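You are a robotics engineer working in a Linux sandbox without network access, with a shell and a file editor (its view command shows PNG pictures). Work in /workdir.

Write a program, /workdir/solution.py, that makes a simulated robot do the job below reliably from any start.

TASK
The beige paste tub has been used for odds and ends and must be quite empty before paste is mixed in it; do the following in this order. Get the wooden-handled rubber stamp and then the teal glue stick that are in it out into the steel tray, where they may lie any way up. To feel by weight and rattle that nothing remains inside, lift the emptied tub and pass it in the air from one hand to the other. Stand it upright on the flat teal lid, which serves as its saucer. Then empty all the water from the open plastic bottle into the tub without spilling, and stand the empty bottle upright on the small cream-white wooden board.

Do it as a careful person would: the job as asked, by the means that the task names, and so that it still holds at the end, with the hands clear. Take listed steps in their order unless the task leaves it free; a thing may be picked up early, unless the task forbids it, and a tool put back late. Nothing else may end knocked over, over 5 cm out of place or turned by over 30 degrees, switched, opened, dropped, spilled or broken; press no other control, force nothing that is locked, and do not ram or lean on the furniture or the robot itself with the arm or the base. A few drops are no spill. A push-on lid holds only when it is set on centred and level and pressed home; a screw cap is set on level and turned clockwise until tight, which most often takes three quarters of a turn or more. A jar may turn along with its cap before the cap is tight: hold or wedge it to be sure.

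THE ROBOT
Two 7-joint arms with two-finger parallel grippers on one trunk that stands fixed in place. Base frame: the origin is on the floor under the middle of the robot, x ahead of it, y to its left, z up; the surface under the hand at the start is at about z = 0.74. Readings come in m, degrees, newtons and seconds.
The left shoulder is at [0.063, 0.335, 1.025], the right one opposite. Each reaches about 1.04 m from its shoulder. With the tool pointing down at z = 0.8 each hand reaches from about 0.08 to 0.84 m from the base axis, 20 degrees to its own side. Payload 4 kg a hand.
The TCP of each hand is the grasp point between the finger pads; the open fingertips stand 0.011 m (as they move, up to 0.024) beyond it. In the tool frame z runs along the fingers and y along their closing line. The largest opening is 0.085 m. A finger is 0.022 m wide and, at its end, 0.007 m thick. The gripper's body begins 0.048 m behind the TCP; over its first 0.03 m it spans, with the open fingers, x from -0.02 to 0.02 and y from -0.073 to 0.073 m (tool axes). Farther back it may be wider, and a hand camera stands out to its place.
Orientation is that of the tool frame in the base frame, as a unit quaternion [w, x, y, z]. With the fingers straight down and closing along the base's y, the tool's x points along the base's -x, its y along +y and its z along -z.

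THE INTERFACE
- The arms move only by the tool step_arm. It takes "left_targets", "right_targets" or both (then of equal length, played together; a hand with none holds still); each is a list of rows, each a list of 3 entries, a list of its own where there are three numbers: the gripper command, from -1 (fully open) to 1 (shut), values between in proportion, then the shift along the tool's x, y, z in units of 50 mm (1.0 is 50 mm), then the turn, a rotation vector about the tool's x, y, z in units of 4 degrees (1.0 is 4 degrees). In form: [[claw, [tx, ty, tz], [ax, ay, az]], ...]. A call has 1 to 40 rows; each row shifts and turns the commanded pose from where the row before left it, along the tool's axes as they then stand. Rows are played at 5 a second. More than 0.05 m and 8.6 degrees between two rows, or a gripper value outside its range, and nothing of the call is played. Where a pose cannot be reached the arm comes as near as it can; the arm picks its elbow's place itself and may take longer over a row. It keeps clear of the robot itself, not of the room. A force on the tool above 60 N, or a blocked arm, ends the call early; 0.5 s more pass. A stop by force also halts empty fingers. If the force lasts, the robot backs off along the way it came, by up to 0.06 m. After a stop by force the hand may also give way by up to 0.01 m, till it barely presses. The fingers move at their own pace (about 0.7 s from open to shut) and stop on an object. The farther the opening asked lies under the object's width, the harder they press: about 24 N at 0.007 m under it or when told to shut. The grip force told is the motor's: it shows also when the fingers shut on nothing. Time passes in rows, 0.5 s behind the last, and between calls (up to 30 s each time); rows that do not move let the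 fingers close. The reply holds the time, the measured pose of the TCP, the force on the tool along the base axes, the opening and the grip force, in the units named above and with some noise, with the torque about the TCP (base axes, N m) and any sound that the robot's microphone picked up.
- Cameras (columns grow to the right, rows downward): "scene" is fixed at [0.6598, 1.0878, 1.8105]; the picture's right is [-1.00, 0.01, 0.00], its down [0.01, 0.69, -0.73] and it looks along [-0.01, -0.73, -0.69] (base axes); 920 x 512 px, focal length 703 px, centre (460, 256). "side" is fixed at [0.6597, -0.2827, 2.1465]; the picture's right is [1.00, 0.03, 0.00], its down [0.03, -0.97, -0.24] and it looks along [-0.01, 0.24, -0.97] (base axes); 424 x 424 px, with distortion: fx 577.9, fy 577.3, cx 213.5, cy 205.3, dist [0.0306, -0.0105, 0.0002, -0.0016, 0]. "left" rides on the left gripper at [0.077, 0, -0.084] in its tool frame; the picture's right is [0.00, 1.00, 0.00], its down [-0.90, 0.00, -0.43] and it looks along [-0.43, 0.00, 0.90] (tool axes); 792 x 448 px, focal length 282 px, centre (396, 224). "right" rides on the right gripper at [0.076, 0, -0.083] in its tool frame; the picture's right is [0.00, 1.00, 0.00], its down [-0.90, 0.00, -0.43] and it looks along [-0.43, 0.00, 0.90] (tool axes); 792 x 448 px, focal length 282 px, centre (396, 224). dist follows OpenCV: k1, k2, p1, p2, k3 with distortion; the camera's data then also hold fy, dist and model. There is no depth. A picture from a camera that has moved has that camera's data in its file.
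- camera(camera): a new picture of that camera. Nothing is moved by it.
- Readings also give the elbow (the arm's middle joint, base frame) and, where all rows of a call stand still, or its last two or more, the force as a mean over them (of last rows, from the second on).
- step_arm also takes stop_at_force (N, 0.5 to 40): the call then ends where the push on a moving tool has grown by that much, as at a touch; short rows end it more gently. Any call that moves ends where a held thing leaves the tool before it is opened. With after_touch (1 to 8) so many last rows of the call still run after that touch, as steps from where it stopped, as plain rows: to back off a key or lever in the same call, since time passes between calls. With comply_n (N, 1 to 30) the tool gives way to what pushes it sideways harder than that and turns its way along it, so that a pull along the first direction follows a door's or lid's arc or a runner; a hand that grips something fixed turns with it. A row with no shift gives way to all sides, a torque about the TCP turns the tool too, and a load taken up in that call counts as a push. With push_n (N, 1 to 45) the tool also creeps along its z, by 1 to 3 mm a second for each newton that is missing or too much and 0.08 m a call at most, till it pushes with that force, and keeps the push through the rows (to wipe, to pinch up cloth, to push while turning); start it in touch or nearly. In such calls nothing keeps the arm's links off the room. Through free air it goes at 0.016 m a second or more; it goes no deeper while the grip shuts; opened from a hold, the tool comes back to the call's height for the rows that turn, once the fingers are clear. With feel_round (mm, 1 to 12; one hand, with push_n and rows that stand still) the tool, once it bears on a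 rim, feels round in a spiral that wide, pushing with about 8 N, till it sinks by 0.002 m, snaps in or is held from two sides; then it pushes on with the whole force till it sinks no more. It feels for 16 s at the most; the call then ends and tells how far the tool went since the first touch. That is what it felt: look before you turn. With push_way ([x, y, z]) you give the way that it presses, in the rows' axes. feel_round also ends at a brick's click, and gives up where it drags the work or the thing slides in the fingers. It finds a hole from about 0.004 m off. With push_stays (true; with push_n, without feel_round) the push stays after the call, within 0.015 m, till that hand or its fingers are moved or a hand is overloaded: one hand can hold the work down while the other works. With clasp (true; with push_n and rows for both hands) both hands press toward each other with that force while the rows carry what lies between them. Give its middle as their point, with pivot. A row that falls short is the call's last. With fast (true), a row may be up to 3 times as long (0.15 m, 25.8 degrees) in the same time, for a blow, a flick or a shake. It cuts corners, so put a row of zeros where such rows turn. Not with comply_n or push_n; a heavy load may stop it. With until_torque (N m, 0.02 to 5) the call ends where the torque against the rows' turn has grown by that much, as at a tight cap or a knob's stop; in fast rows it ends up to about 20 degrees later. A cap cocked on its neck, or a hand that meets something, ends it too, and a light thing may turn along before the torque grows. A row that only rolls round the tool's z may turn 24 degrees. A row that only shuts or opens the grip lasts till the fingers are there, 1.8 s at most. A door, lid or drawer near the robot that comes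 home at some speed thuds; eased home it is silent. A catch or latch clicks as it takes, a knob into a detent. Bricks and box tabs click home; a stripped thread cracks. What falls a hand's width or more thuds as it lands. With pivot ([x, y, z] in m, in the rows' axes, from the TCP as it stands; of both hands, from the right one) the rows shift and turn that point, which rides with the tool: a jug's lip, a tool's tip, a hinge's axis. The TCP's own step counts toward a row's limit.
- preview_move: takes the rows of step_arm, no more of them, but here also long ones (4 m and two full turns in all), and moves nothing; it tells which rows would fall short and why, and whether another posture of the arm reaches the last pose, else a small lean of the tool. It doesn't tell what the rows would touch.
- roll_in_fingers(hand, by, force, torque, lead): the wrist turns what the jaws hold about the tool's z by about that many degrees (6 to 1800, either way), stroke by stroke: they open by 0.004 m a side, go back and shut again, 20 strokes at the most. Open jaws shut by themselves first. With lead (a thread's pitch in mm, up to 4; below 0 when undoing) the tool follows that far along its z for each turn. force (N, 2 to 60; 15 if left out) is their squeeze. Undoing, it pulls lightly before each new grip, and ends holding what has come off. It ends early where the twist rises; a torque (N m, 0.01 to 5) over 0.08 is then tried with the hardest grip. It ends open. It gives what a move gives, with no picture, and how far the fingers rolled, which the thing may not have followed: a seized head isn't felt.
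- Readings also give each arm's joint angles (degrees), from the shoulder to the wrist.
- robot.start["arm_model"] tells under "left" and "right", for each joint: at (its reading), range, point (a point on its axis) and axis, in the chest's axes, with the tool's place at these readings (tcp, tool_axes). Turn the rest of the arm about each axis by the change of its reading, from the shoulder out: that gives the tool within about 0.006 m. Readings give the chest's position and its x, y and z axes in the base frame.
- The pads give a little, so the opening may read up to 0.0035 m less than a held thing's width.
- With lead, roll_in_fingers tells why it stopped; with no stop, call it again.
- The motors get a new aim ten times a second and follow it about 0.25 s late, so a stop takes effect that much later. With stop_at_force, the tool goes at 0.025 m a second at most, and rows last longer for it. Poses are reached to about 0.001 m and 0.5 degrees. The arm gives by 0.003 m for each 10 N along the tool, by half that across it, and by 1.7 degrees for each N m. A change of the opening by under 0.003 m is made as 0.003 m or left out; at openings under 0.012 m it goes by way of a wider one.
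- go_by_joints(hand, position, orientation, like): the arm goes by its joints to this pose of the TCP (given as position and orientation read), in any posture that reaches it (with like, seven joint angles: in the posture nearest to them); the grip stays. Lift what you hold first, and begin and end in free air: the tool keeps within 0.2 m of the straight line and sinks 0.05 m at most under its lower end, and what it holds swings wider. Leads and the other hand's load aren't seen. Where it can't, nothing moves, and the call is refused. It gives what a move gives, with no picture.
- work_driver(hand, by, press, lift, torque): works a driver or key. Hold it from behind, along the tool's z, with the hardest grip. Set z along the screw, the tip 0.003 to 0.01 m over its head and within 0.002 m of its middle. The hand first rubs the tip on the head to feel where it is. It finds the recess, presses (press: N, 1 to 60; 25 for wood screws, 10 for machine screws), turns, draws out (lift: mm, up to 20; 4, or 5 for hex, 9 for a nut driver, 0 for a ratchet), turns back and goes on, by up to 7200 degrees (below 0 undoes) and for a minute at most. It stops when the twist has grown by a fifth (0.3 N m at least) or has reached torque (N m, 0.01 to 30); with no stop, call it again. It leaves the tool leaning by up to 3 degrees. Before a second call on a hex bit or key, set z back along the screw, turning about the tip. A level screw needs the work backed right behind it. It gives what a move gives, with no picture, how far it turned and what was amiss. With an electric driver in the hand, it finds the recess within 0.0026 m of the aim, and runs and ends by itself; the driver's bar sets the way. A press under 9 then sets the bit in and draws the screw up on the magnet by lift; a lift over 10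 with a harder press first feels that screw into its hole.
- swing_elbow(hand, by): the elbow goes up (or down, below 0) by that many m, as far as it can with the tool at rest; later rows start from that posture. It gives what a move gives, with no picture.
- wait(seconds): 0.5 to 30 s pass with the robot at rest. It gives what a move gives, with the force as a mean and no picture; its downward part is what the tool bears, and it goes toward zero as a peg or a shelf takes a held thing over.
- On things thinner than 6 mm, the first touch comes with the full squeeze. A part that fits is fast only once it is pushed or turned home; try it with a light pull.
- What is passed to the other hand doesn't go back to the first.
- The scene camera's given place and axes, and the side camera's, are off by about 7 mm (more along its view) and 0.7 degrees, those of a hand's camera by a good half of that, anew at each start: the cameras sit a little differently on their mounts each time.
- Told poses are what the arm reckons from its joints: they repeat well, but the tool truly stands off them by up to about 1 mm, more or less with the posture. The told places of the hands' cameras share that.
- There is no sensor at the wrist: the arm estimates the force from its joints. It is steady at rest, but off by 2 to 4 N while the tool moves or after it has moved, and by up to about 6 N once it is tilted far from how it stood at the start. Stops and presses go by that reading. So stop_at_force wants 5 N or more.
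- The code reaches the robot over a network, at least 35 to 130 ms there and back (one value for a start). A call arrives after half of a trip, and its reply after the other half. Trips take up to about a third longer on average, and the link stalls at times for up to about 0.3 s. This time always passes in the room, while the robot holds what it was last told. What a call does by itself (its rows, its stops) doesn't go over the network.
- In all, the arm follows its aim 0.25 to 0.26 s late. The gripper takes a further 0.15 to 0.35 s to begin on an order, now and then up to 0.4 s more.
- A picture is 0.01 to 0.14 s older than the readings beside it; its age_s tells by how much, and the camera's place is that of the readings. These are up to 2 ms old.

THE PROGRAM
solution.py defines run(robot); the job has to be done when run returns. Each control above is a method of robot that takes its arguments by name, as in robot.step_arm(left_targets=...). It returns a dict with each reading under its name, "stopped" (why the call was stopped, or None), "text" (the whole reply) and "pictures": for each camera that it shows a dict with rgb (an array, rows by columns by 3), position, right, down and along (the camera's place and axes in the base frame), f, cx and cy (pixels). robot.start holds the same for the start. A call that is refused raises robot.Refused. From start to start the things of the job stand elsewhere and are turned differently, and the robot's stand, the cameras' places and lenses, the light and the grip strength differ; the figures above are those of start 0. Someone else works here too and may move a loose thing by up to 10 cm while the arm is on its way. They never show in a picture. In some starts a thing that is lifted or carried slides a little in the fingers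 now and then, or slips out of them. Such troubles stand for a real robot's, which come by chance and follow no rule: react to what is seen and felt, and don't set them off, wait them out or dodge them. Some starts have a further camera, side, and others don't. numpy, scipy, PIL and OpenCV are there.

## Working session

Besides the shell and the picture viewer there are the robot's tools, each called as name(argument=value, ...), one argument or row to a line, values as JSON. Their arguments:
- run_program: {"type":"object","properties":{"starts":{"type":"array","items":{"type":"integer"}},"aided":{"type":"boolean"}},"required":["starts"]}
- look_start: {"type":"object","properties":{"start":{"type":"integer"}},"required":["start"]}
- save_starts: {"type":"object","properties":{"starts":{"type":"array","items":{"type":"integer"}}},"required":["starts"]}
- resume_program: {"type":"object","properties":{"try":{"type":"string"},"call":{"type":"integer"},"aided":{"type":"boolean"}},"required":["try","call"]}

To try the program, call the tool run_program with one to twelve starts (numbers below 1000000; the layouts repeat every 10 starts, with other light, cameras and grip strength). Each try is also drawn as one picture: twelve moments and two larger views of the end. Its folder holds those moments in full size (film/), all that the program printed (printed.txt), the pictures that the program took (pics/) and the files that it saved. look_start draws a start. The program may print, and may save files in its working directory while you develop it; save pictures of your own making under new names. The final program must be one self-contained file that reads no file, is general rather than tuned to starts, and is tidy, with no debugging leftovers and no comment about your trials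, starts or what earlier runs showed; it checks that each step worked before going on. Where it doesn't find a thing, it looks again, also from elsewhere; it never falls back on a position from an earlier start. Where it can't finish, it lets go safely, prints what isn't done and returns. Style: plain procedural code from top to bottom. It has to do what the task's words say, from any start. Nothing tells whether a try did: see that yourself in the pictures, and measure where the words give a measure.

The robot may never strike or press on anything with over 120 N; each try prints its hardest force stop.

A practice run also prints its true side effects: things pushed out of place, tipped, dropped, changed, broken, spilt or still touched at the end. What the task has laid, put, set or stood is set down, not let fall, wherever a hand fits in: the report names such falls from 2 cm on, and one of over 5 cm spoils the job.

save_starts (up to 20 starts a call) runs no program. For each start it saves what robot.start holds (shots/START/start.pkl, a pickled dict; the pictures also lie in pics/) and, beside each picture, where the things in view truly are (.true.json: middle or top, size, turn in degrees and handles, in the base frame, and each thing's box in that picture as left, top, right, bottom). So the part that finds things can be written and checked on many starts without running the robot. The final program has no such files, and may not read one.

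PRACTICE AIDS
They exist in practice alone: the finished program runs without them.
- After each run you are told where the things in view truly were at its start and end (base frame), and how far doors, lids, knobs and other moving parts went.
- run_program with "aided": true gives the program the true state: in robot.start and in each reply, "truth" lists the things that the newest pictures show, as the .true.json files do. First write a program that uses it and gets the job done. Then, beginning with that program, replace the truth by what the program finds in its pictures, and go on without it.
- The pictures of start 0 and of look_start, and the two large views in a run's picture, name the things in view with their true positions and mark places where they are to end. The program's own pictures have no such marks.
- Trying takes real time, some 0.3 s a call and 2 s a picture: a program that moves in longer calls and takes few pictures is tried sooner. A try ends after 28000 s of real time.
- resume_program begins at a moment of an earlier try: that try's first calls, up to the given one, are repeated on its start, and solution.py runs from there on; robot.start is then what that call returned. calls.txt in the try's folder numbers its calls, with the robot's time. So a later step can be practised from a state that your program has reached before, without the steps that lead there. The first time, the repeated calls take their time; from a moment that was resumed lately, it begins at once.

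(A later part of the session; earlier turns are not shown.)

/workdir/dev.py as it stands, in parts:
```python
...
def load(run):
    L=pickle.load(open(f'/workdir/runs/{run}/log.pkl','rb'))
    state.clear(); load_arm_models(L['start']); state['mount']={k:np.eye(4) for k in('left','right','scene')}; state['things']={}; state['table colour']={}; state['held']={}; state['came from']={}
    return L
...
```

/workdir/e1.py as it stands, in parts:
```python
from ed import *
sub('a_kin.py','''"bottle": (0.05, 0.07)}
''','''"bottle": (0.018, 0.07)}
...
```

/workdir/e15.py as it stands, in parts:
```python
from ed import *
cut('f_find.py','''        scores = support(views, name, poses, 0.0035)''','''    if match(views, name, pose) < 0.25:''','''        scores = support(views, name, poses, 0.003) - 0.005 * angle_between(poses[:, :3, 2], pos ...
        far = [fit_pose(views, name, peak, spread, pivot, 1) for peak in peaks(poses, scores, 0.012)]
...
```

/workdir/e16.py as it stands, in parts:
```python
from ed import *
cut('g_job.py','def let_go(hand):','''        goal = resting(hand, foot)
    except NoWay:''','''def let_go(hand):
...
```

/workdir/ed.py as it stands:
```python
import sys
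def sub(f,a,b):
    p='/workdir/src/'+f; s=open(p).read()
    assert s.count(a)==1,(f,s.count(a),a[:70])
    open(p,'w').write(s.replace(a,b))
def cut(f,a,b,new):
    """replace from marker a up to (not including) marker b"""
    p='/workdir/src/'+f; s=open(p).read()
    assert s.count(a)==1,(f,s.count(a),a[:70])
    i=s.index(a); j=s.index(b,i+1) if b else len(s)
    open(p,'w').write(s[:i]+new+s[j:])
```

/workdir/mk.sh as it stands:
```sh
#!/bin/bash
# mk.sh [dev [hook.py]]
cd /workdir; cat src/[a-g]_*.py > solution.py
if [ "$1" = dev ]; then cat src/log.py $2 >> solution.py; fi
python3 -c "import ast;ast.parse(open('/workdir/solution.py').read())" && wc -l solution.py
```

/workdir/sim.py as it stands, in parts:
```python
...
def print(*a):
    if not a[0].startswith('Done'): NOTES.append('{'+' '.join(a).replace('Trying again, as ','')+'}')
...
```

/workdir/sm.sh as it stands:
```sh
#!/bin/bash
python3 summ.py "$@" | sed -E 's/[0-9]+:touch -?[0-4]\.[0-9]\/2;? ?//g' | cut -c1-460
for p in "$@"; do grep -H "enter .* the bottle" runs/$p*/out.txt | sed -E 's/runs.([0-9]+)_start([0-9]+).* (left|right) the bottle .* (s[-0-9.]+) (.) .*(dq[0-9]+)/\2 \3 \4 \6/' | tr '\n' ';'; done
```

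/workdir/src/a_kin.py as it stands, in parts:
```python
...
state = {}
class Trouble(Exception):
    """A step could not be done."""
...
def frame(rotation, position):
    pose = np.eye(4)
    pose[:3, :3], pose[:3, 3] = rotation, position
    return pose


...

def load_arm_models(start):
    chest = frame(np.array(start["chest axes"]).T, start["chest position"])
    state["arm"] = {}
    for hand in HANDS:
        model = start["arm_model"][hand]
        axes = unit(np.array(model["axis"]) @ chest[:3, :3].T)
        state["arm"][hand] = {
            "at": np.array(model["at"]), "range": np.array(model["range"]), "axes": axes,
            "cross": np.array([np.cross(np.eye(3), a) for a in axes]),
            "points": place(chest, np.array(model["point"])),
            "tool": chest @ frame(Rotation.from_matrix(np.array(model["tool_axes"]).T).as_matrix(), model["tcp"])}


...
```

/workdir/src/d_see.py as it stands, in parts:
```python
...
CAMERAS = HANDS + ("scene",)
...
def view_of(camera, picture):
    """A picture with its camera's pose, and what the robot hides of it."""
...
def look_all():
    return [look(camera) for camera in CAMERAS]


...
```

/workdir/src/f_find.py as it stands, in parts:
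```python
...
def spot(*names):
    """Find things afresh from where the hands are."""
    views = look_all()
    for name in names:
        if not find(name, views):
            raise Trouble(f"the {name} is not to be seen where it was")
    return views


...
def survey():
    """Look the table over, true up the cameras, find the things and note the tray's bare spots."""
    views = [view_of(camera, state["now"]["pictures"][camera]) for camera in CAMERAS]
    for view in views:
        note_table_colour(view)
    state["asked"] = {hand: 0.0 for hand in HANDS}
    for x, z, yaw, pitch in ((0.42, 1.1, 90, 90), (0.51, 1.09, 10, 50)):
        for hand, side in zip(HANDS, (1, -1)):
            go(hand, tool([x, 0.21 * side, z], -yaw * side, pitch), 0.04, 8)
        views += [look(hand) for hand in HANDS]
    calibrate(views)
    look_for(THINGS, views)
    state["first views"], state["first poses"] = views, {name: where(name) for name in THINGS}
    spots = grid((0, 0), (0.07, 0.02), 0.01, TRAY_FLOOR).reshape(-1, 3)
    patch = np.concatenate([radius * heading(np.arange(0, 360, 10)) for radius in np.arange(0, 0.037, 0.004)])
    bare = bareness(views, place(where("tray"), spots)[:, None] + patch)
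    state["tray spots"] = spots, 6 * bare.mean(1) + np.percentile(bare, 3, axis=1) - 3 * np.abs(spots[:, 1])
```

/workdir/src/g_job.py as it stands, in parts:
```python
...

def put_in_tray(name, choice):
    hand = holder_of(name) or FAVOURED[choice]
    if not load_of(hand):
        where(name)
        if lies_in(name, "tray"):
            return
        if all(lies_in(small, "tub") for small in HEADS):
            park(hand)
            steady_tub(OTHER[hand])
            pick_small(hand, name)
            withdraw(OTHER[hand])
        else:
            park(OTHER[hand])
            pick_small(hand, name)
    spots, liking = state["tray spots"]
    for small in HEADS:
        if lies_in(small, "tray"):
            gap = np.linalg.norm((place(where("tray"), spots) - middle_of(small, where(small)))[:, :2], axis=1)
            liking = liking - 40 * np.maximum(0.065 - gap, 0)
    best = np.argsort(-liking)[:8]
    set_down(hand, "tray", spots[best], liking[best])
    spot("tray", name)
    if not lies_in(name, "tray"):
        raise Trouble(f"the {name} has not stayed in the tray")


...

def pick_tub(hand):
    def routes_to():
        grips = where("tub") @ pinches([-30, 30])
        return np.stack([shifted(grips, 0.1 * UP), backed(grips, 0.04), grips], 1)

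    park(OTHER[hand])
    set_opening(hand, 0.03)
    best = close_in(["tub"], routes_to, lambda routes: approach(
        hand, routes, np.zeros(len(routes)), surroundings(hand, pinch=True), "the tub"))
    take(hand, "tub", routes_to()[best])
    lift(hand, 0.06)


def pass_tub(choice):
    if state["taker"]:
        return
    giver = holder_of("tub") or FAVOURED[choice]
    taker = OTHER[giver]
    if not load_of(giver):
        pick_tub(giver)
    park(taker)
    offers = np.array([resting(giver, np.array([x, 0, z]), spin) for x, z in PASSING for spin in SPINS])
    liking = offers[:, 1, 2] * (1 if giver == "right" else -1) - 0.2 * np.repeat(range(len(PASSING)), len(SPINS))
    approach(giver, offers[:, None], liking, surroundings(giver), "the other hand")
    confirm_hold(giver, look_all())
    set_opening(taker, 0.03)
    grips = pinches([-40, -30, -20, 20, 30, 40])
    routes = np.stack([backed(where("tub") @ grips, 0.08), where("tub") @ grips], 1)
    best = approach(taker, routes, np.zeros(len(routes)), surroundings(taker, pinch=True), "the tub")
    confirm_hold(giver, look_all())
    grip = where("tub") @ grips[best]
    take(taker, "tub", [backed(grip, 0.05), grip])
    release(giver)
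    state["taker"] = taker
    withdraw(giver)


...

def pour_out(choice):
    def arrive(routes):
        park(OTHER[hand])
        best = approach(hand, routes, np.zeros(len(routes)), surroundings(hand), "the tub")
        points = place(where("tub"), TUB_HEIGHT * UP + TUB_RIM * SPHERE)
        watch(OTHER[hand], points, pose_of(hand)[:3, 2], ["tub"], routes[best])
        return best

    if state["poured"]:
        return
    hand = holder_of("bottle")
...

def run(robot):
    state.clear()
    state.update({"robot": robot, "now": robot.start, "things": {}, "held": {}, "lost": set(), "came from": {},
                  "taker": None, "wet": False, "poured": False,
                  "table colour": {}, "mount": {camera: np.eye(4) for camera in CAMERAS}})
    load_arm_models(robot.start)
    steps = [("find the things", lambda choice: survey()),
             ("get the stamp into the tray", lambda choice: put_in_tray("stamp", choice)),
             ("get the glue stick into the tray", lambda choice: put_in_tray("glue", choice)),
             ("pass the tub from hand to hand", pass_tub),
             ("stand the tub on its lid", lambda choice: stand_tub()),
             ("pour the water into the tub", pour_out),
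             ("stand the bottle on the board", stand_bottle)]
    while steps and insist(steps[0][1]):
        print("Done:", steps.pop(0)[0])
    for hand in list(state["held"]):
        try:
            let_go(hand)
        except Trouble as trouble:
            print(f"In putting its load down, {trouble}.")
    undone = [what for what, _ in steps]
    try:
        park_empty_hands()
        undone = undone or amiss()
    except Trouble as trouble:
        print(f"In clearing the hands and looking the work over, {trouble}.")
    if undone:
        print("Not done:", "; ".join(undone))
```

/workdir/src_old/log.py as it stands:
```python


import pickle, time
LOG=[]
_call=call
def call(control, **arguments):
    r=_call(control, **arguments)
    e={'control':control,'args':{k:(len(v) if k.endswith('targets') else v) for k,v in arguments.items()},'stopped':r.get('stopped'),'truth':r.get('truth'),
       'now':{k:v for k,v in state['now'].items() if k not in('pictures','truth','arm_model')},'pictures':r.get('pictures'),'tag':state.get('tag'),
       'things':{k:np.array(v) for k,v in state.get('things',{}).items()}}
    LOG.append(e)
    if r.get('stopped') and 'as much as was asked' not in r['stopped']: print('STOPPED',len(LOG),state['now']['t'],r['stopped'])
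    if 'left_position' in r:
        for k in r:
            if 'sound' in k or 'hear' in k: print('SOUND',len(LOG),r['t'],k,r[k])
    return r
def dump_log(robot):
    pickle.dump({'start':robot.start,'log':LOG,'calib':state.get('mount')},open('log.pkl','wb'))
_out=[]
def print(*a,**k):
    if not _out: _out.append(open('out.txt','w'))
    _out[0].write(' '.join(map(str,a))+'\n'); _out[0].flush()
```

```bash
cd /workdir && cat > q1.py <<'E'
import pickle,glob,numpy as np
rows=[]
for f in sorted(glob.glob('runs/0[12]*/log.pkl')+glob.glob('runs/03*/log.pkl'))[-40:]:
    try: d=pickle.load(open(f,'rb'))
    except Exception as e: continue
    c=d.get('colour')
    if not c: continue
    for k,v in c.items():
        e=np.exp(v)-3; rows.append((e[0]/e[1],e[1]/e[2],e[1]))
    if len(rows)==3:
        print([ (l['control'], sorted(l['now'].keys())[:3]) for l in d['log'][:3]])
r=np.array(rows); print(len(r), r.min(0), np.percentile(r,5,axis=0), np.median(r,0), r.max(0))
E
timeout 500 python3 q1.py; ls shots | wc -l; cat runs/033_start170/printed.txt | head -40; cat hook.py h.py | head -80
```

```text
[('step_arm', ['chest axes', 'chest position', "left joints allow a turn about the tool's z of"]), ('step_arm', ['chest axes', 'chest position', 'left_elbow']), ('camera', ['chest axes', 'chest position', 'left_elbow'])]
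111 [ 1.3557693  1.5072463 71.00001  ] [ 1.4148581  1.530012  74.       ] [ 1.4819279  1.6       89.999985 ] [  1.5858588   1.7272729 115.99998  ]
20


import os,re
START=int(re.findall(r'start(\d+)',os.getcwd())[-1]) if 'start' in os.getcwd() else -1
PLAN=dict(PLANS).get(START,[])
def stack(): return [x.name for x in traceback.extract_stack()]
def HOOK(robot,control,arguments):
    if control!='step_arm' or not PLAN: return
    key=[k for k in arguments if k.endswith('targets')][0]; hand=key.split('_')[0]; rows=arguments[key]; S=stack()
    for item in PLAN:
        kind,name,inside,share=item
        if not all(s in S for s in inside.split()): continue
        if kind=='drop' and load_of(hand)==name and len(rows)>=5:
            k=min(30,max(1,int(len(rows)*share))); wide=float(np.clip(1-2*(opening_of(hand)+0.025)/FULL_OPENING,-1,1)); z=[0,0,0]
            arguments[key]=rows[:k]+[[wide,*r[1:]] for r in rows[k:k+2]]+[[wide,z,z]]*2+[[1.0,z,z]]*4
            note('HOOK',item); PLAN.remove(item); return
        if kind=='tip' and load_of(hand)==name and len(rows)>=5:
            k=min(30,max(1,int(len(rows)*share))); wide=float(np.clip(1-2*(opening_of(hand)+0.025)/FULL_OPENING,-1,1)); z=[0,0,0]
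            spin=[0,0,1.8] if name=='bottle' else [1.8,0,0]
            arguments[key]=rows[:min(k,22)]+[[1.0,z,spin]]*10+[[wide,z,z]]*4+[[1.0,z,z]]*4
            note('HOOK',item); PLAN.remove(item); return
_close=close_in
def _shift(name,fn):
    for item in PLAN:
        if item[0]=='move' and item[1]==name and item[2] in stack():
            by=0.09*heading(np.float64(item[3]))
            for n in [name]+[s for s in HEADS if name in('tub','tray') and lies_in(s,name)]: state['things'][n]=shifted(state['things'][n],by)
            note('HOOK',item); PLAN.remove(item); return
def close_in(names,routes_to,arrive):
    _shift(names[-1],0); return _close(names,routes_to,arrive)
_set=set_down
def set_down(hand,base,spots,liking):
    _shift(base,0); return _set(hand,base,spots,liking)


PLANS={60:[('move','bottle','pick_bottle',-30),('move','tray','put_in_tray',200)],
61:[('move','bottle','pick_bottle',40),('move','lid','stand_tub',90),('move','tub','steady_tub',10)],
67:[('move','bottle','pick_bottle',170),('move','board','stand_bottle',250)],
64:[('move','bottle','pick_bottle',0),('move','tub','pick_tub',120),('drop','bottle','stand_bottle enter',0.5)],
}
```

```bash
cd /workdir && cat > q2.py <<'E'
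from ed import *
sub('f_find.py','''    views = [view_of(camera, state["now"]["pictures"][camera]) for camera in CAMERAS]
    for view in views:''','''    views = look_all()
    for view in views:''')
sub('a_kin.py','''def load_arm_models(start):
''','''def load_arm_models(start):
    """Note each arm's joint axes, joint ranges and tool pose in the base frame."""
''')
sub('g_job.py','''def put_in_tray(name, choice):
''','''def put_in_tray(name, choice):
    """Get a small thing onto a bare spot of the tray. While both are in the tub, the other hand holds it down."""
''')
sub('g_job.py','''def pick_tub(hand):
''','''def pick_tub(hand):
    """Pinch the tub's wall and lift it."""
''')
sub('g_job.py','''def pass_tub(choice):
''','''def pass_tub(choice):
    """Offer the tub in the air, and let it go once the other hand feels its wall."""
''')
sub('g_job.py','''def pour_out(choice):
''','''def pour_out(choice):
    """Tip the bottle slowly about its lip over the tub, checking the hold on the way, and let it drain."""
''')
sub('g_job.py','''def run(robot):
''','''def run(robot):
    """Do the steps in their order, put down whatever is still held, clear the hands and tell what is not done."""
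''')
E
python3 q2.py && cat > hs.py <<'E'

_survey=survey
_once=[]
def survey():
    _survey()
    if not _once:
        _once.append(1); raise Trouble("HOOK survey")
E
./mk.sh dev hs.py
```

```text
1812 solution.py
```

run_program(
  starts=[180,181],
)

```text
start 180: the program ran to its end; ended at 439 s after 227 calls; force stops 0; side effects: none; picture: runs/034_start180/film.png
truly, at the start (base frame, m): rubber stamp middle [0.623, -0.063, 0.791], turned -142.0 degrees; steel tray top [0.466, 0.218, 0.744], turned -166.0 degrees; glue stick middle [0.583, -0.095, 0.808], turned -139.0 degrees; paste tub middle [0.611, -0.071, 0.778], turned -140.0 degrees; tub lid middle [0.424, -0.108, 0.746], turned -142.0 degrees; water bottle middle [0.66, -0.219, 0.846], turned -131.0 degrees; primed board middle [0.958, 0.234, 0.744], turned -169.0 degrees; paper ball middle [0.509, -0.367, 0.757]
truly, at the end (base frame, m): rubber stamp middle [0.416, 0.201, 0.783], turned -98.0 degrees; steel tray top [0.466, 0.218, 0.744], turned -166.0 degrees; glue stick middle [0.467, 0.24, 0.792], turned -19.0 degrees; paste tub middle [0.425, -0.107, 0.791], turned -56.0 degrees; tub lid middle [0.424, -0.108, 0.746], turned -142.0 degrees; water bottle middle [0.96, 0.237, 0.854], turned -83.0 degrees; primed board middle [0.958, 0.234, 0.744], turned -169.0 degrees; sponge middle [0.41, -0.452, 0.756]; paper ball middle [0.509, -0.367, 0.757]; practice sheet middle [0.593, -0.494, 0.74], its own corners [[0.615, -0.368, 0.74], [0.467, -0.516, 0.74], [0.571, -0.621, 0.74], [0.72, -0.472, 0.74]], 100% lying open; paper ball middle [0.383, -0.551, 0.755]; ruler middle [0.611, 0.28, 0.764], turned -112.0 degrees; shavings drawer middle [0.485, -0.71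, 0.763], slid to 0.0 (shut 0.0, open 0.046); pot sharpener middle [0.532, 0.232, 0.76], turned -135.0 degrees; sharpener crank middle [0.443, -0.759, 0.801], turned to 0.0 degrees (shut 0.0, open 360.0); 2B pencil middle [0.728, -0.544, 0.744], turned -131.0 degrees
truly, parts that move: shavings drawer slides from 0 (shut) to 46 (open) mm: 0 at the start, 0 to 0 on the way, 0 at the end; sharpener crank turns from 0 (shut) to 360 (open) degrees: 0 at the start, 0 to 0 on the way, 0 at the end
11 Trying again, as HOOK survey.

start 181: the program ran to its end; ended at 388 s after 220 calls; force stops 0; side effects: none; picture: runs/034_start181/film.png
truly, at the start (base frame, m): rubber stamp middle [0.623, -0.063, 0.791], turned -142.0 degrees; steel tray top [0.466, 0.218, 0.744], turned -166.0 degrees; glue stick middle [0.583, -0.095, 0.808], turned -139.0 degrees; paste tub middle [0.611, -0.071, 0.778], turned -140.0 degrees; tub lid middle [0.448, -0.133, 0.746], turned -5.0 degrees; water bottle middle [0.528, -0.288, 0.846], turned 46.0 degrees; primed board middle [0.88, 0.132, 0.744], turned 29.0 degrees; steel tray middle [0.466, 0.218, 0.753], turned -166.0 degrees; pot sharpener middle [0.532, 0.232, 0.76], turned -135.0 degrees; ruler middle [0.611, 0.28, 0.764], turned -112.0 degrees; paper ball middle [0.509, -0.367, 0.757]; sponge middle [0.41, -0.452, 0.756]
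truly, at the end (base frame, m): rubber stamp middle [0.398, 0.197, 0.783], turned -85.0 degrees; steel tray top [0.466, 0.218, 0.744], turned -166.0 degrees; glue stick middle [0.466, 0.218, 0.792], turned -94.0 degrees; paste tub middle [0.449, -0.132, 0.791], turned -134.0 degrees; tub lid middle [0.448, -0.133, 0.746], turned -5.0 degrees; water bottle middle [0.879, 0.133, 0.855], turned 25.0 degrees; primed board middle [0.88, 0.132, 0.744], turned 29.0 degrees; sponge middle [0.41, -0.452, 0.756]; paper ball middle [0.509, -0.367, 0.757]; practice sheet middle [0.593, -0.494, 0.74], its own corners [[0.615, -0.368, 0.74], [0.467, -0.516, 0.74], [0.571, -0.621, 0.74], [0.72, -0.472, 0.74]], 100% lying open; paper ball middle [0.383, -0.551, 0.755]; ruler middle [0.611, 0.28, 0.764], turned -112.0 degrees; pot sharpener middle [0.532, 0.232, 0.76], turned -135.0 degrees; 2B pencil middle [0.728, -0.544, 0.744], turned -131.0 degrees; steel tray middle [0.466, 0.218, 0.753], turned -166.0 degrees; lid middle [0.735, -0.353, 0.746], turned -135.0 degrees
truly, parts that move: shavings drawer slides from 0 (shut) to 46 (open) mm: 0 at the start, 0 to 0 on the way, 0 at the end
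11 Trying again, as HOOK survey.
```

```bash
cd /workdir && ./sm.sh 034; echo; cat > q3.py <<'E'
import pickle,glob
n=0
for f in sorted(glob.glob('runs/0*/log.pkl'))[::-1]:
    import os
    if not os.path.exists(f): continue
    if os.path.getsize(f)>3e8: continue
    t=open(os.path.dirname(f)+'/out.txt').read() if os.path.exists(os.path.dirname(f)+'/out.txt') else ''
    if 'ERR' not in t: continue
    d=pickle.load(open(f,'rb'))
    tr=[l['truth'] for l in d['log'] if l.get('truth')]
    if not tr: continue
    print(f)
    for t in (tr[0],tr[-1]):
        for x in t:
            if x['name'] in('water bottle','paste tub'): print(x)
    n+=1
    if n>=1: break
E
timeout 300 python3 q3.py
```

```text
034_start180 rs rg rt lt lb |  | 11:Trying again, as HOOK survey.; 52:its place of rest s0.77 J; 202:hbot slid 10mm 1d; 224:MISS bottle
034_start181 rs rg rt lt rb | hbot.46 | 11:Trying again, as HOOK survey.; 
180 left s2.97 dq21;181 right s2.92 dq22;
runs/024_start67/log.pkl
{'name': 'paste tub', 'centre': [0.682, -0.071, 0.778], 'size': [0.108, 0.105, 0.075], 'yaw': -140.0, 'tilt': 0, 'foot_top_z': [0.74, 0.815]}
{'name': 'water bottle', 'centre': [0.769, -0.273, 0.846], 'size': [0.064, 0.064, 0.213], 'yaw': 76.0, 'tilt': 0, 'foot_top_z': [0.74, 0.953]}
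{'name': 'paste tub', 'centre': [0.402, -0.012, 0.791], 'size': [0.108, 0.105, 0.075], 'yaw': -97.0, 'tilt': 0, 'foot_top_z': [0.753, 0.828]}
{'name': 'water bottle', 'centre': [0.769, -0.273, 0.846], 'size': [0.064, 0.064, 0.213], 'yaw': 76.0, 'tilt': 0, 'foot_top_z': [0.74, 0.953]}
```

View /workdir/runs/034_start181/film.png

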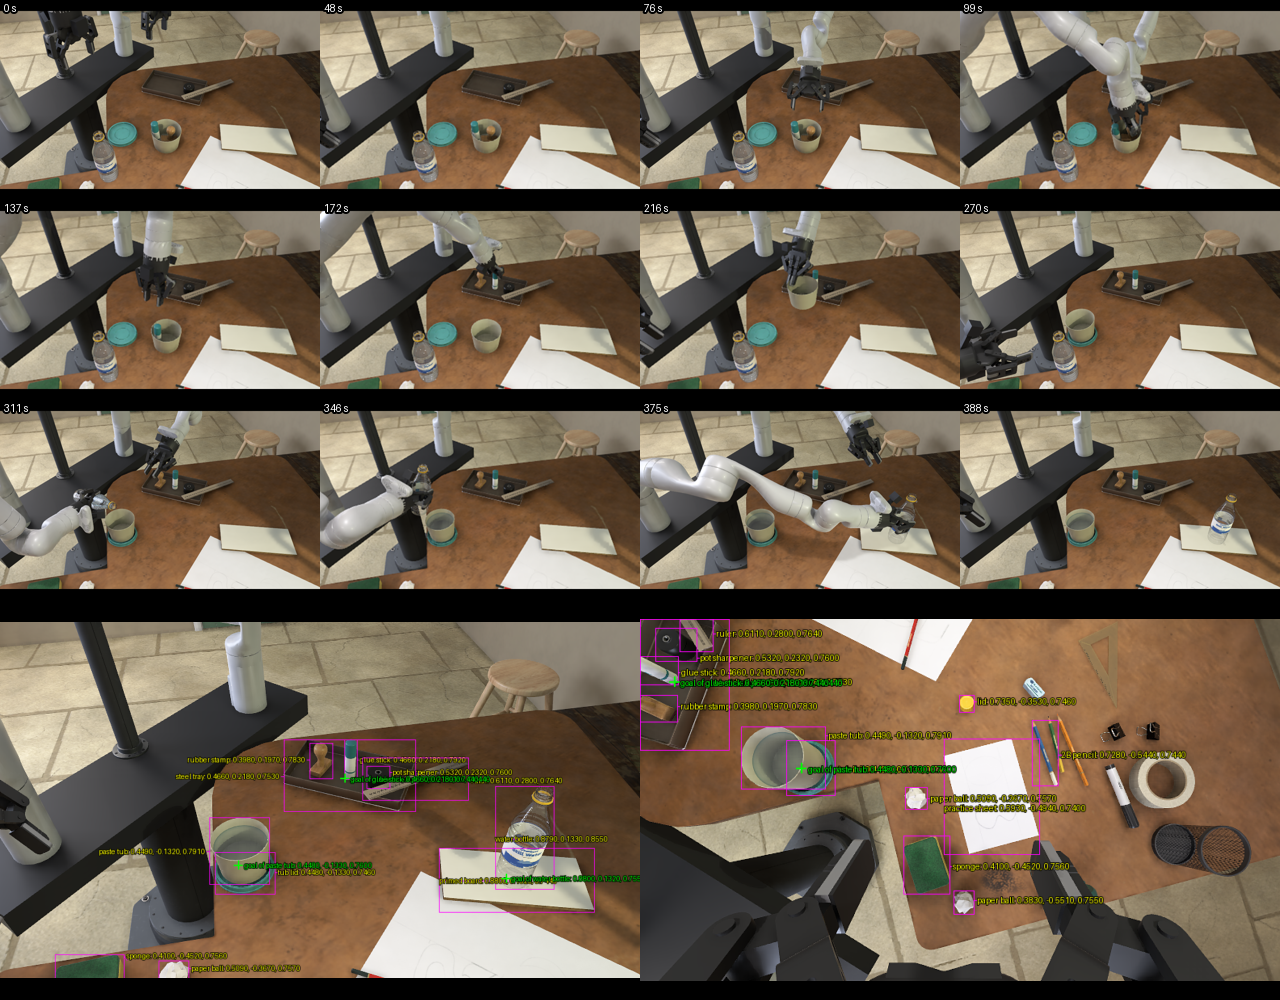

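```bash
cd /workdir && tail -42 runs/034_start181/out.txt | cut -c1-170; ls runs/034_start181/pics | grep png | tail -32 | tr '\n' ' '
```

```text
[132 t235 c63]   touch left -0.3mm calls 2
[135 t235 c64]   hold tub [0.45, -0.135, 0.753] 1d q0.75->0.75 by 0mm 0d
[140 t239 c64]   find lid True [0.449, -0.133, 0.74] 0d q0.75
[140 t239 c64]   find tub True [0.449, -0.133, 0.753] 0d q0.78
[140 t239 c64] Done: stand the tub on its lid
[141 t244 c64]   enter left its place of rest n44 k2 s0.98 1 [0.5, 0.47, 1.1] y-59 p60 dq1
[142 t246 c64]   enter right its place of rest n44 k3 s0.99 1 [0.5, -0.47, 1.1] y60 p40 dq1
[144 t270 c84]   enter right the bottle n12 k17 s2.92 1 [0.5, -0.38, 0.99] y75 p20 dq22
[147 t270 c85]   find bottle True [0.529, -0.288, 0.74] 0d q0.64
[151 t272 c85]   find bottle True [0.528, -0.289, 0.74] 0d q0.62
[153 t280 c85]   take right bottle 0.0601 [-1.0, 1.7, 3.7]
[159 t289 c85]   enter right the tub n17 k78 s0.96 1 [0.4, -0.14, 0.96] y105 p20 dq125
[160 t296 c89]   enter left a view n317 k25 s2.15 1 [0.45, 0.08, 0.92] y-90 p25 dq0
[163 t296 c89]   find lid True [0.449, -0.134, 0.74] 0d q0.71
[163 t296 c89]   find tub True [0.449, -0.132, 0.753] 0d q0.76
[166 t296 c90]   hold bottle [0.366, -0.156, 0.849] 16d q0.55->0.59 by 3mm 2d
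[171 t303 c91]   hold bottle [0.269, -0.143, 0.8] 48d q0.34->0.46 by 4mm 2d
[176 t311 c92]   hold bottle [0.226, -0.127, 0.826] 75d q0.51->0.52 by 1mm 0d
[181 t319 c93]   hold bottle [0.233, -0.091, 0.893] 100d q0.61->0.61 by 0mm 0d
[186 t326 c95]   hold bottle [0.343, -0.029, 1.002] 134d q0.53->0.53 by 0mm 0d
[191 t343 c95] Done: pour the water into the tub
[192 t346 c95]   enter left its place of rest n44 k3 s0.99 1 [0.5, 0.47, 1.1] y-60 p40 dq1
[194 t357 c97]   enter right the board n176 k9 s0.98 1 [0.88, 0.13, 0.94] y54 p20 dq10
[195 t362 c99]   enter left a view n255 k41 s2.18 1 [0.7, 0.24, 0.98] y-30 p25 dq1
[198 t362 c100]   find board True [0.88, 0.132, 0.74] 0d q0.87
[198 t362 c101]   hold bottle [0.88, 0.133, 0.828] 0d q0.55->0.60 by 2mm 1d
[203 t366 c101]   find board True [0.88, 0.132, 0.74] 0d q0.85
[203 t366 c102]   hold bottle [0.88, 0.132, 0.769] 1d q0.57->0.62 by 1mm 1d
[207 t374 c102]   touch right -0.4mm calls 2
[210 t374 c103]   hold bottle [0.88, 0.133, 0.748] 0d q0.61->0.61 by 0mm 0d
[215 t379 c104]   find board True [0.88, 0.132, 0.74] 0d q0.84
[215 t379 c104]   find bottle True [0.88, 0.132, 0.748] 0d q0.61
[215 t379 c104] Done: stand the bottle on the board
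[216 t382 c104]   enter left its place of rest n44 k1 s0.98 1 [0.5, 0.47, 1.1] y-30 p40 dq1
[217 t388 c104]   enter right its place of rest n43 k0 s0.98 1 [0.5, -0.47, 1.1] y30 p60 dq1
[220 t388 c104]   find lid True [0.449, -0.133, 0.74] 0d q0.76
[220 t388 c105]   find tray True [0.466, 0.216, 0.74] 0d q0.60
[220 t388 c106]   find board True [0.879, 0.133, 0.74] 0d q0.87
[220 t388 c106]   find tub True [0.449, -0.132, 0.753] 0d q0.83
[220 t388 c106]   find bottle True [0.879, 0.134, 0.748] 0d q0.61
[220 t388 c106]   find glue True [0.466, 0.217, 0.823] 0d q0.73
[220 t388 c110]   find stamp True [0.4, 0.196, 0.806] 0d q0.58
184_right.png 185_scene.png 186_left.png 187_right.png 188_scene.png 191_left.png 192_right.png 193_scene.png 196_left.png 197_right.png 198_scene.png 201_left.png 202_right.png 203_scene.png 206_left.png 207_right.png 208_scene.png 219_left.png 220_right.png 221_scene.png 224_left.png 225_right.png 226_scene.png 231_left.png 232_right.png 233_scene.png 236_left.png 237_right.png 238_scene.png 241_left.png 242_right.png 243_scene.png 
```

```bash
cd /workdir && python3 -c "
from PIL import Image
p='runs/034_start181/pics/'
ims=[Image.open(p+n+'.png').convert('RGB') for n in ('186_left','201_left','206_left','231_left')]
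W=Image.new('RGB',(1584,896))
for k,i in enumerate(ims): W.paste(i,((k%2)*792,(k//2)*448))
W.save('v/a.png')"
```

```text
(no output)
```

View /workdir/v/a.png

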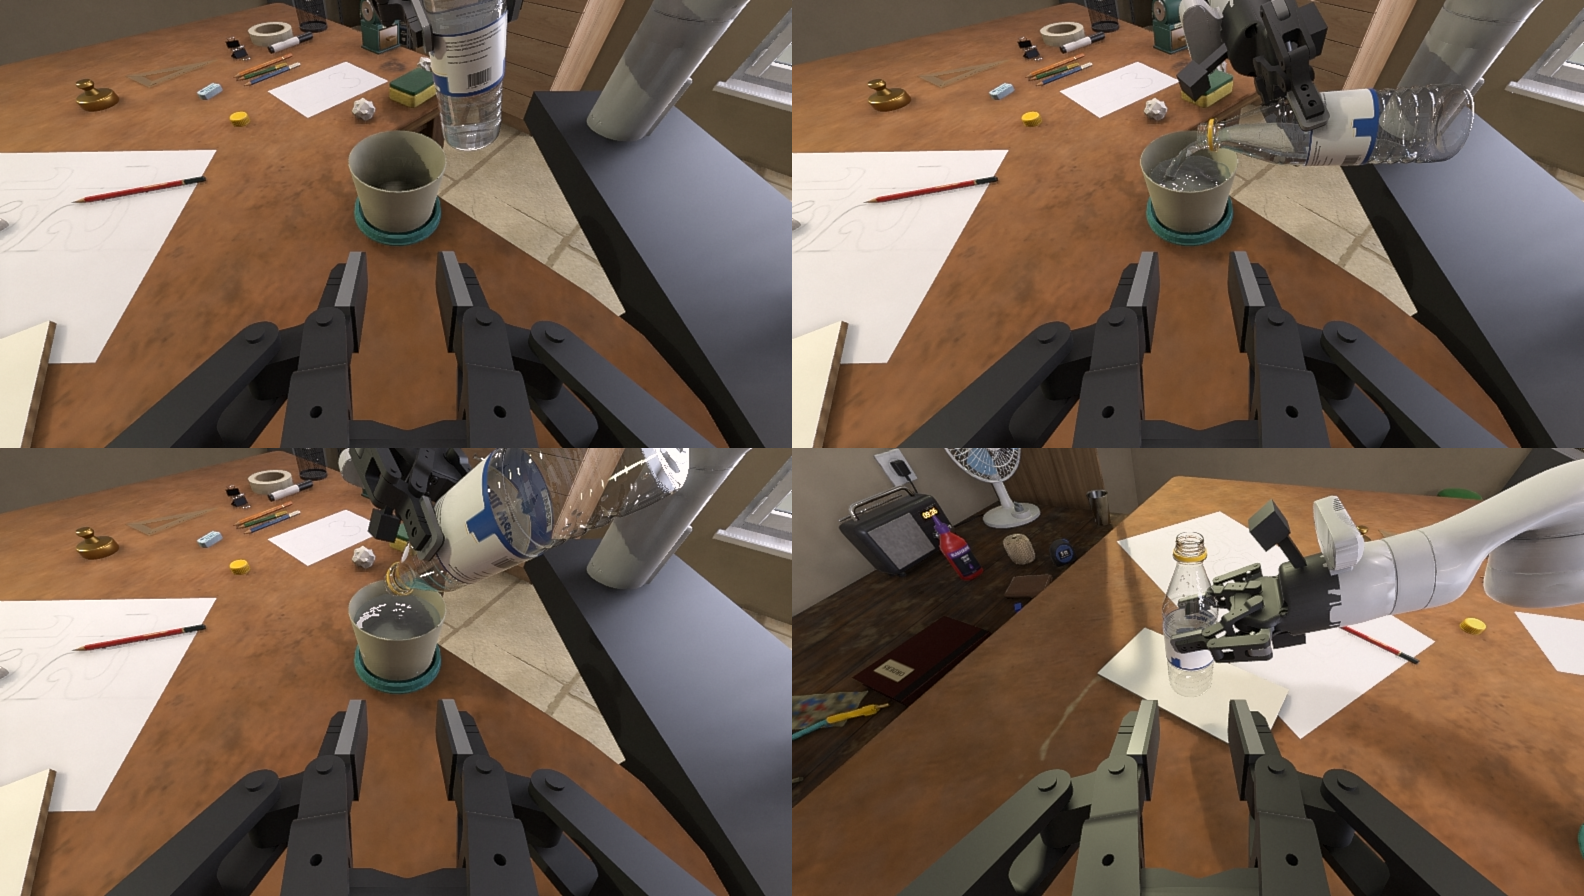

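```bash
cd /workdir && ./mk.sh && grep -n -i -E "open\(|pickle|truth|LOG|hook|start[0-9]|trial|debug" solution.py | grep -v -E "np\.log|logarithm|log\(red" ; awk 'length>120' solution.py | wc -l; python3 -m pyflakes solution.py 2>/dev/null; cp solution.py final_v1.py
```

```text
1737 solution.py
0
```

run_program(
  starts=[182,183,184,185,186,187],
)

```text
start 182: the program ran to its end; ended at 383 s after 212 calls; force stops 0; side effects: none; picture: runs/035_start182/film.png
truly, at the start (base frame, m): rubber stamp middle [0.694, -0.063, 0.791], turned -142.0 degrees; steel tray top [0.536, 0.218, 0.744], turned -166.0 degrees; glue stick middle [0.654, -0.095, 0.808], turned -139.0 degrees; paste tub middle [0.682, -0.071, 0.778], turned -140.0 degrees; tub lid middle [0.501, -0.102, 0.746], turned 33.0 degrees; water bottle middle [0.677, -0.263, 0.846], turned 96.0 degrees; primed board middle [0.952, 0.233, 0.744], turned -142.0 degrees; steel tray middle [0.536, 0.218, 0.753], turned -166.0 degrees; paper ball middle [0.579, -0.367, 0.757]; pot sharpener middle [0.603, 0.232, 0.76], turned -135.0 degrees
truly, at the end (base frame, m): rubber stamp middle [0.488, 0.202, 0.783], turned -99.0 degrees; steel tray top [0.536, 0.218, 0.744], turned -166.0 degrees; glue stick middle [0.54, 0.239, 0.792], turned -110.0 degrees; paste tub middle [0.5, -0.101, 0.791], turned -110.0 degrees; tub lid middle [0.501, -0.102, 0.746], turned 33.0 degrees; water bottle middle [0.952, 0.234, 0.854], turned 148.0 degrees; primed board middle [0.952, 0.233, 0.744], turned -142.0 degrees; sponge middle [0.481, -0.452, 0.756]; paper ball middle [0.453, -0.551, 0.755]; paper ball middle [0.579, -0.367, 0.757]; practice sheet middle [0.664, -0.494, 0.74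], its own corners [[0.686, -0.368, 0.74], [0.538, -0.516, 0.74], [0.642, -0.621, 0.74], [0.791, -0.472, 0.74]], 100% lying open; shavings drawer middle [0.556, -0.71, 0.763], slid to 0.0 (shut 0.0, open 0.046); ruler middle [0.681, 0.28, 0.764], turned -111.0 degrees; pot sharpener middle [0.603, 0.232, 0.76], turned -135.0 degrees; steel tray middle [0.536, 0.218, 0.753], turned -166.0 degrees
truly, parts that move: shavings drawer slides from 0 (shut) to 46 (open) mm: 0 at the start, 0 to 0 on the way, 0 at the end; sharpener crank turns from 0 (shut) to 360 (open) degrees: 0 at the start, 0 to 0 on the way, 0 at the end
Done: find the things
Done: get the stamp into the tray
Done: get the glue stick into the tray
Done: pass the tub from hand to hand
Done: stand the tub on its lid
Done: pour the water into the tub
Done: stand the bottle on the board

start 183: the program ran to its end; ended at 389 s after 208 calls; force stops 0; side effects: none; picture: runs/035_start183/film.png
truly, at the start (base frame, m): rubber stamp middle [0.623, -0.063, 0.791], turned -142.0 degrees; steel tray top [0.466, 0.218, 0.744], turned -166.0 degrees; glue stick middle [0.583, -0.095, 0.808], turned -139.0 degrees; paste tub middle [0.611, -0.071, 0.778], turned -140.0 degrees; tub lid middle [0.475, -0.147, 0.746], turned 146.0 degrees; water bottle middle [0.619, -0.253, 0.846], turned -138.0 degrees; primed board middle [0.873, 0.148, 0.744], turned -50.0 degrees; paper ball middle [0.509, -0.367, 0.757]; sponge middle [0.41, -0.452, 0.756]; steel tray middle [0.466, 0.218, 0.753], turned -166.0 degrees
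truly, at the end (base frame, m): rubber stamp middle [0.4, 0.198, 0.783], turned -84.0 degrees; steel tray top [0.466, 0.218, 0.744], turned -166.0 degrees; glue stick middle [0.466, 0.22, 0.792], turned -34.0 degrees; paste tub middle [0.474, -0.147, 0.791], turned 21.0 degrees; tub lid middle [0.475, -0.147, 0.746], turned 146.0 degrees; water bottle middle [0.87, 0.148, 0.855], turned -56.0 degrees; primed board middle [0.873, 0.148, 0.744], turned -50.0 degrees; sponge middle [0.41, -0.452, 0.756]; paper ball middle [0.509, -0.367, 0.757]; practice sheet middle [0.593, -0.494, 0.74], its own corners [[0.615, -0.368, 0.74], [0.467, -0.516, 0.74], [0.571, -0.621, 0.74], [0.72, -0.472, 0.74]], 100% lying open; paper ball middle [0.383, -0.551, 0.755]; ruler middle [0.611, 0.28, 0.764], turned -112.0 degrees; shavings drawer middle [0.485, -0.71, 0.763], slid to 0.0 (shut 0.0, open 0.046); pot sharpener middle [0.532, 0.232, 0.76], turned -135.0 degrees; 2B pencil middle [0.728, -0.544, 0.744], turned -131.0 degrees; steel tray middle [0.466, 0.218, 0.753], turned -166.0 degrees
truly, parts that move: shavings drawer slides from 0 (shut) to 46 (open) mm: 0 at the start, 0 to 0 on the way, 0 at the end; sharpener crank turns from 0 (shut) to 360 (open) degrees: 0 at the start, 0 to 0 on the way, 0 at the end
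Done: find the things
Done: get the stamp into the tray
Done: get the glue stick into the tray
Done: pass the tub from hand to hand
Done: stand the tub on its lid
Done: pour the water into the tub
Done: stand the bottle on the board

start 184: the program ran to its end; ended at 351 s after 204 calls; force stops 0; side effects: none; picture: runs/035_start184/film.png
truly, at the start (base frame, m): rubber stamp middle [0.659, -0.098, 0.791], turned -142.0 degrees; steel tray top [0.501, 0.183, 0.744], turned -166.0 degrees; glue stick middle [0.619, -0.13, 0.808], turned -139.0 degrees; paste tub middle [0.647, -0.106, 0.778], turned -140.0 degrees; tub lid middle [0.523, -0.201, 0.746], turned 93.0 degrees; water bottle middle [0.874, -0.365, 0.846], turned 101.0 degrees; primed board middle [0.919, 0.12, 0.744], turned 92.0 degrees
truly, at the end (base frame, m): rubber stamp middle [0.449, 0.167, 0.783], turned -103.0 degrees; steel tray top [0.501, 0.183, 0.744], turned -166.0 degrees; glue stick middle [0.507, 0.204, 0.792], turned -95.0 degrees; paste tub middle [0.523, -0.201, 0.791], turned -117.0 degrees; tub lid middle [0.523, -0.202, 0.746], turned 93.0 degrees; water bottle middle [0.916, 0.118, 0.855], turned 85.0 degrees; primed board middle [0.919, 0.12, 0.744], turned 92.0 degrees; sponge middle [0.446, -0.488, 0.756]; paper ball middle [0.544, -0.402, 0.757]; paper ball middle [0.418, -0.587, 0.755]; practice sheet middle [0.629, -0.53, 0.74], its own corners [[0.651, -0.403, 0.74], [0.502, -0.551, 0.74], [0.607, -0.656, 0.74], [0.755, -0.508, 0.74]], 100% lying open; ruler middle [0.646, 0.244, 0.764], turned -112.0 degrees; shavings drawer middle [0.521, -0.745, 0.763], slid to 0.0 (shut 0.0, open 0.046); pot sharpener middle [0.568, 0.196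, 0.76], turned -135.0 degrees
truly, parts that move: shavings drawer slides from 0 (shut) to 46 (open) mm: 0 at the start, 0 to 0 on the way, 0 at the end
Done: find the things
Done: get the stamp into the tray
Done: get the glue stick into the tray
Done: pass the tub from hand to hand
Done: stand the tub on its lid
Done: pour the water into the tub
Done: stand the bottle on the board

start 185: the program ran to its end; ended at 375 s after 204 calls; force stops 0; side effects: none; picture: runs/035_start185/film.png
truly, at the start (base frame, m): rubber stamp middle [0.623, -0.063, 0.791], turned -142.0 degrees; steel tray top [0.466, 0.218, 0.744], turned -166.0 degrees; glue stick middle [0.583, -0.095, 0.808], turned -139.0 degrees; paste tub middle [0.611, -0.071, 0.778], turned -140.0 degrees; tub lid middle [0.325, -0.006, 0.746], turned 76.0 degrees; water bottle middle [0.585, -0.233, 0.846], turned -95.0 degrees; primed board middle [0.905, 0.136, 0.744], turned -33.0 degrees; steel tray middle [0.466, 0.218, 0.753], turned -166.0 degrees; pot sharpener middle [0.532, 0.232, 0.76], turned -135.0 degrees; paper ball middle [0.509, -0.367, 0.757]; ruler middle [0.611, 0.28, 0.764], turned -112.0 degrees; sponge middle [0.41, -0.452, 0.756]
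truly, at the end (base frame, m): rubber stamp middle [0.408, 0.202, 0.783], turned -86.0 degrees; steel tray top [0.466, 0.218, 0.744], turned -166.0 degrees; glue stick middle [0.461, 0.238, 0.792], turned -19.0 degrees; paste tub middle [0.326, -0.007, 0.791], turned -65.0 degrees; tub lid middle [0.325, -0.006, 0.746], turned 76.0 degrees; water bottle middle [0.907, 0.134, 0.855], turned -105.0 degrees; primed board middle [0.905, 0.136, 0.744], turned -33.0 degrees; sponge middle [0.41, -0.452, 0.756]; paper ball middle [0.509, -0.367, 0.757]; practice sheet middle [0.593, -0.494, 0.74], its own corners [[0.615, -0.368, 0.74], [0.467, -0.516, 0.74], [0.571, -0.621, 0.74], [0.72, -0.472, 0.74]], 100% lying open; paper ball middle [0.383, -0.551, 0.755]; ruler middle [0.611, 0.28, 0.764], turned -112.0 degrees; shavings drawer middle [0.485, -0.71, 0.763], slid to 0.0 (shut 0.0, open 0.046); pot sharpener middle [0.532, 0.232, 0.76], turned -135.0 degrees; sharpener crank middle [0.443, -0.759, 0.801], turned to 0.0 degrees (shut 0.0, open 360.0); 2B pencil middle [0.728, -0.544, 0.744], turned -131.0 degrees
truly, parts that move: shavings drawer slides from 0 (shut) to 46 (open) mm: 0 at the start, 0 to 0 on the way, 0 at the end; sharpener crank turns from 0 (shut) to 360 (open) degrees: 0 at the start, 0 to 0 on the way, 0 at the end
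Done: find the things
Done: get the stamp into the tray
Done: get the glue stick into the tray
Done: pass the tub from hand to hand
Done: stand the tub on its lid
Done: pour the water into the tub
Done: stand the bottle on the board

start 186: the program ran to its end; ended at 372 s after 208 calls; force stops 0; side effects: none; picture: runs/035_start186/film.png
truly, at the start (base frame, m): rubber stamp middle [0.623, -0.134, 0.791], turned -142.0 degrees; steel tray top [0.466, 0.147, 0.744], turned -166.0 degrees; glue stick middle [0.583, -0.166, 0.808], turned -139.0 degrees; paste tub middle [0.611, -0.142, 0.778], turned -140.0 degrees; tub lid middle [0.367, -0.124, 0.746], turned 31.0 degrees; water bottle middle [0.628, -0.351, 0.846], turned 36.0 degrees; primed board middle [0.904, 0.069, 0.744], turned 64.0 degrees; pot sharpener middle [0.532, 0.161, 0.76], turned -135.0 degrees; steel tray middle [0.466, 0.147, 0.753], turned -166.0 degrees; ruler middle [0.611, 0.209, 0.764], turned -112.0 degrees; paper ball middle [0.509, -0.438, 0.757]
truly, at the end (base frame, m): rubber stamp middle [0.418, 0.132, 0.783], turned -85.0 degrees; steel tray top [0.466, 0.147, 0.744], turned -166.0 degrees; glue stick middle [0.471, 0.169, 0.792], turned -80.0 degrees; paste tub middle [0.367, -0.123, 0.791], turned 178.0 degrees; tub lid middle [0.367, -0.124, 0.746], turned 31.0 degrees; water bottle middle [0.901, 0.07, 0.855], turned 47.0 degrees; primed board middle [0.904, 0.069, 0.744], turned 64.0 degrees; paper ball middle [0.509, -0.438, 0.757]; sponge middle [0.41, -0.523, 0.756]; practice sheet middle [0.593, -0.565, 0.74], its own corners [[0.615, -0.438, 0.74], [0.467, -0.587, 0.74], [0.571, -0.692, 0.74], [0.72, -0.543, 0.74]], 100%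 lying open; paper ball middle [0.383, -0.622, 0.755]; lid middle [0.735, -0.424, 0.746], turned -135.0 degrees; ruler middle [0.611, 0.209, 0.764], turned -112.0 degrees; 2B pencil middle [0.728, -0.615, 0.744], turned -131.0 degrees
Done: find the things
Done: get the stamp into the tray
Done: get the glue stick into the tray
Done: pass the tub from hand to hand
Done: stand the tub on its lid
Done: pour the water into the tub
Done: stand the bottle on the board

start 187: the program ran to its end; ended at 364 s after 204 calls; force stops 0; side effects: none; picture: runs/035_start187/film.png
truly, at the start (base frame, m): rubber stamp middle [0.694, -0.063, 0.791], turned -142.0 degrees; steel tray top [0.536, 0.218, 0.744], turned -166.0 degrees; glue stick middle [0.654, -0.095, 0.808], turned -139.0 degrees; paste tub middle [0.682, -0.071, 0.778], turned -140.0 degrees; tub lid middle [0.402, -0.011, 0.746], turned 27.0 degrees; water bottle middle [0.769, -0.273, 0.846], turned 76.0 degrees; primed board middle [0.962, 0.236, 0.744], turned -152.0 degrees; paper ball middle [0.579, -0.367, 0.757]; sponge middle [0.481, -0.452, 0.756]
truly, at the end (base frame, m): rubber stamp middle [0.468, 0.2, 0.783], turned -99.0 degrees; steel tray top [0.536, 0.218, 0.744], turned -166.0 degrees; glue stick middle [0.537, 0.217, 0.792], turned -95.0 degrees; paste tub middle [0.402, -0.013, 0.791], turned -133.0 degrees; tub lid middle [0.402, -0.011, 0.746], turned 27.0 degrees; water bottle middle [0.961, 0.239, 0.854], turned 85.0 degrees; primed board middle [0.962, 0.236, 0.744], turned -152.0 degrees; sponge middle [0.481, -0.452, 0.756]; paper ball middle [0.453, -0.551, 0.755]; paper ball middle [0.579, -0.367, 0.757]; practice sheet middle [0.664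, -0.494, 0.74], its own corners [[0.686, -0.368, 0.74], [0.538, -0.516, 0.74], [0.642, -0.621, 0.74], [0.791, -0.472, 0.74]], 100% lying open; sharpener crank middle [0.514, -0.759, 0.801], turned to 0.0 degrees (shut 0.0, open 360.0); shavings drawer middle [0.556, -0.71, 0.763], slid to 0.0 (shut 0.0, open 0.046); ruler middle [0.681, 0.28, 0.764], turned -112.0 degrees; pot sharpener middle [0.603, 0.232, 0.76], turned -135.0 degrees; steel tray middle [0.536, 0.218, 0.753], turned -166.0 degrees
truly, parts that move: sharpener crank turns from 0 (shut) to 360 (open) degrees: 0 at the start, 0 to 0 on the way, 0 at the end; shavings drawer slides from 0 (shut) to 46 (open) mm: 0 at the start, 0 to 0 on the way, 0 at the end
Done: find the things
Done: get the stamp into the tray
Done: get the glue stick into the tray
Done: pass the tub from hand to hand
Done: stand the tub on its lid
Done: pour the water into the tub
Done: stand the bottle on the board
```

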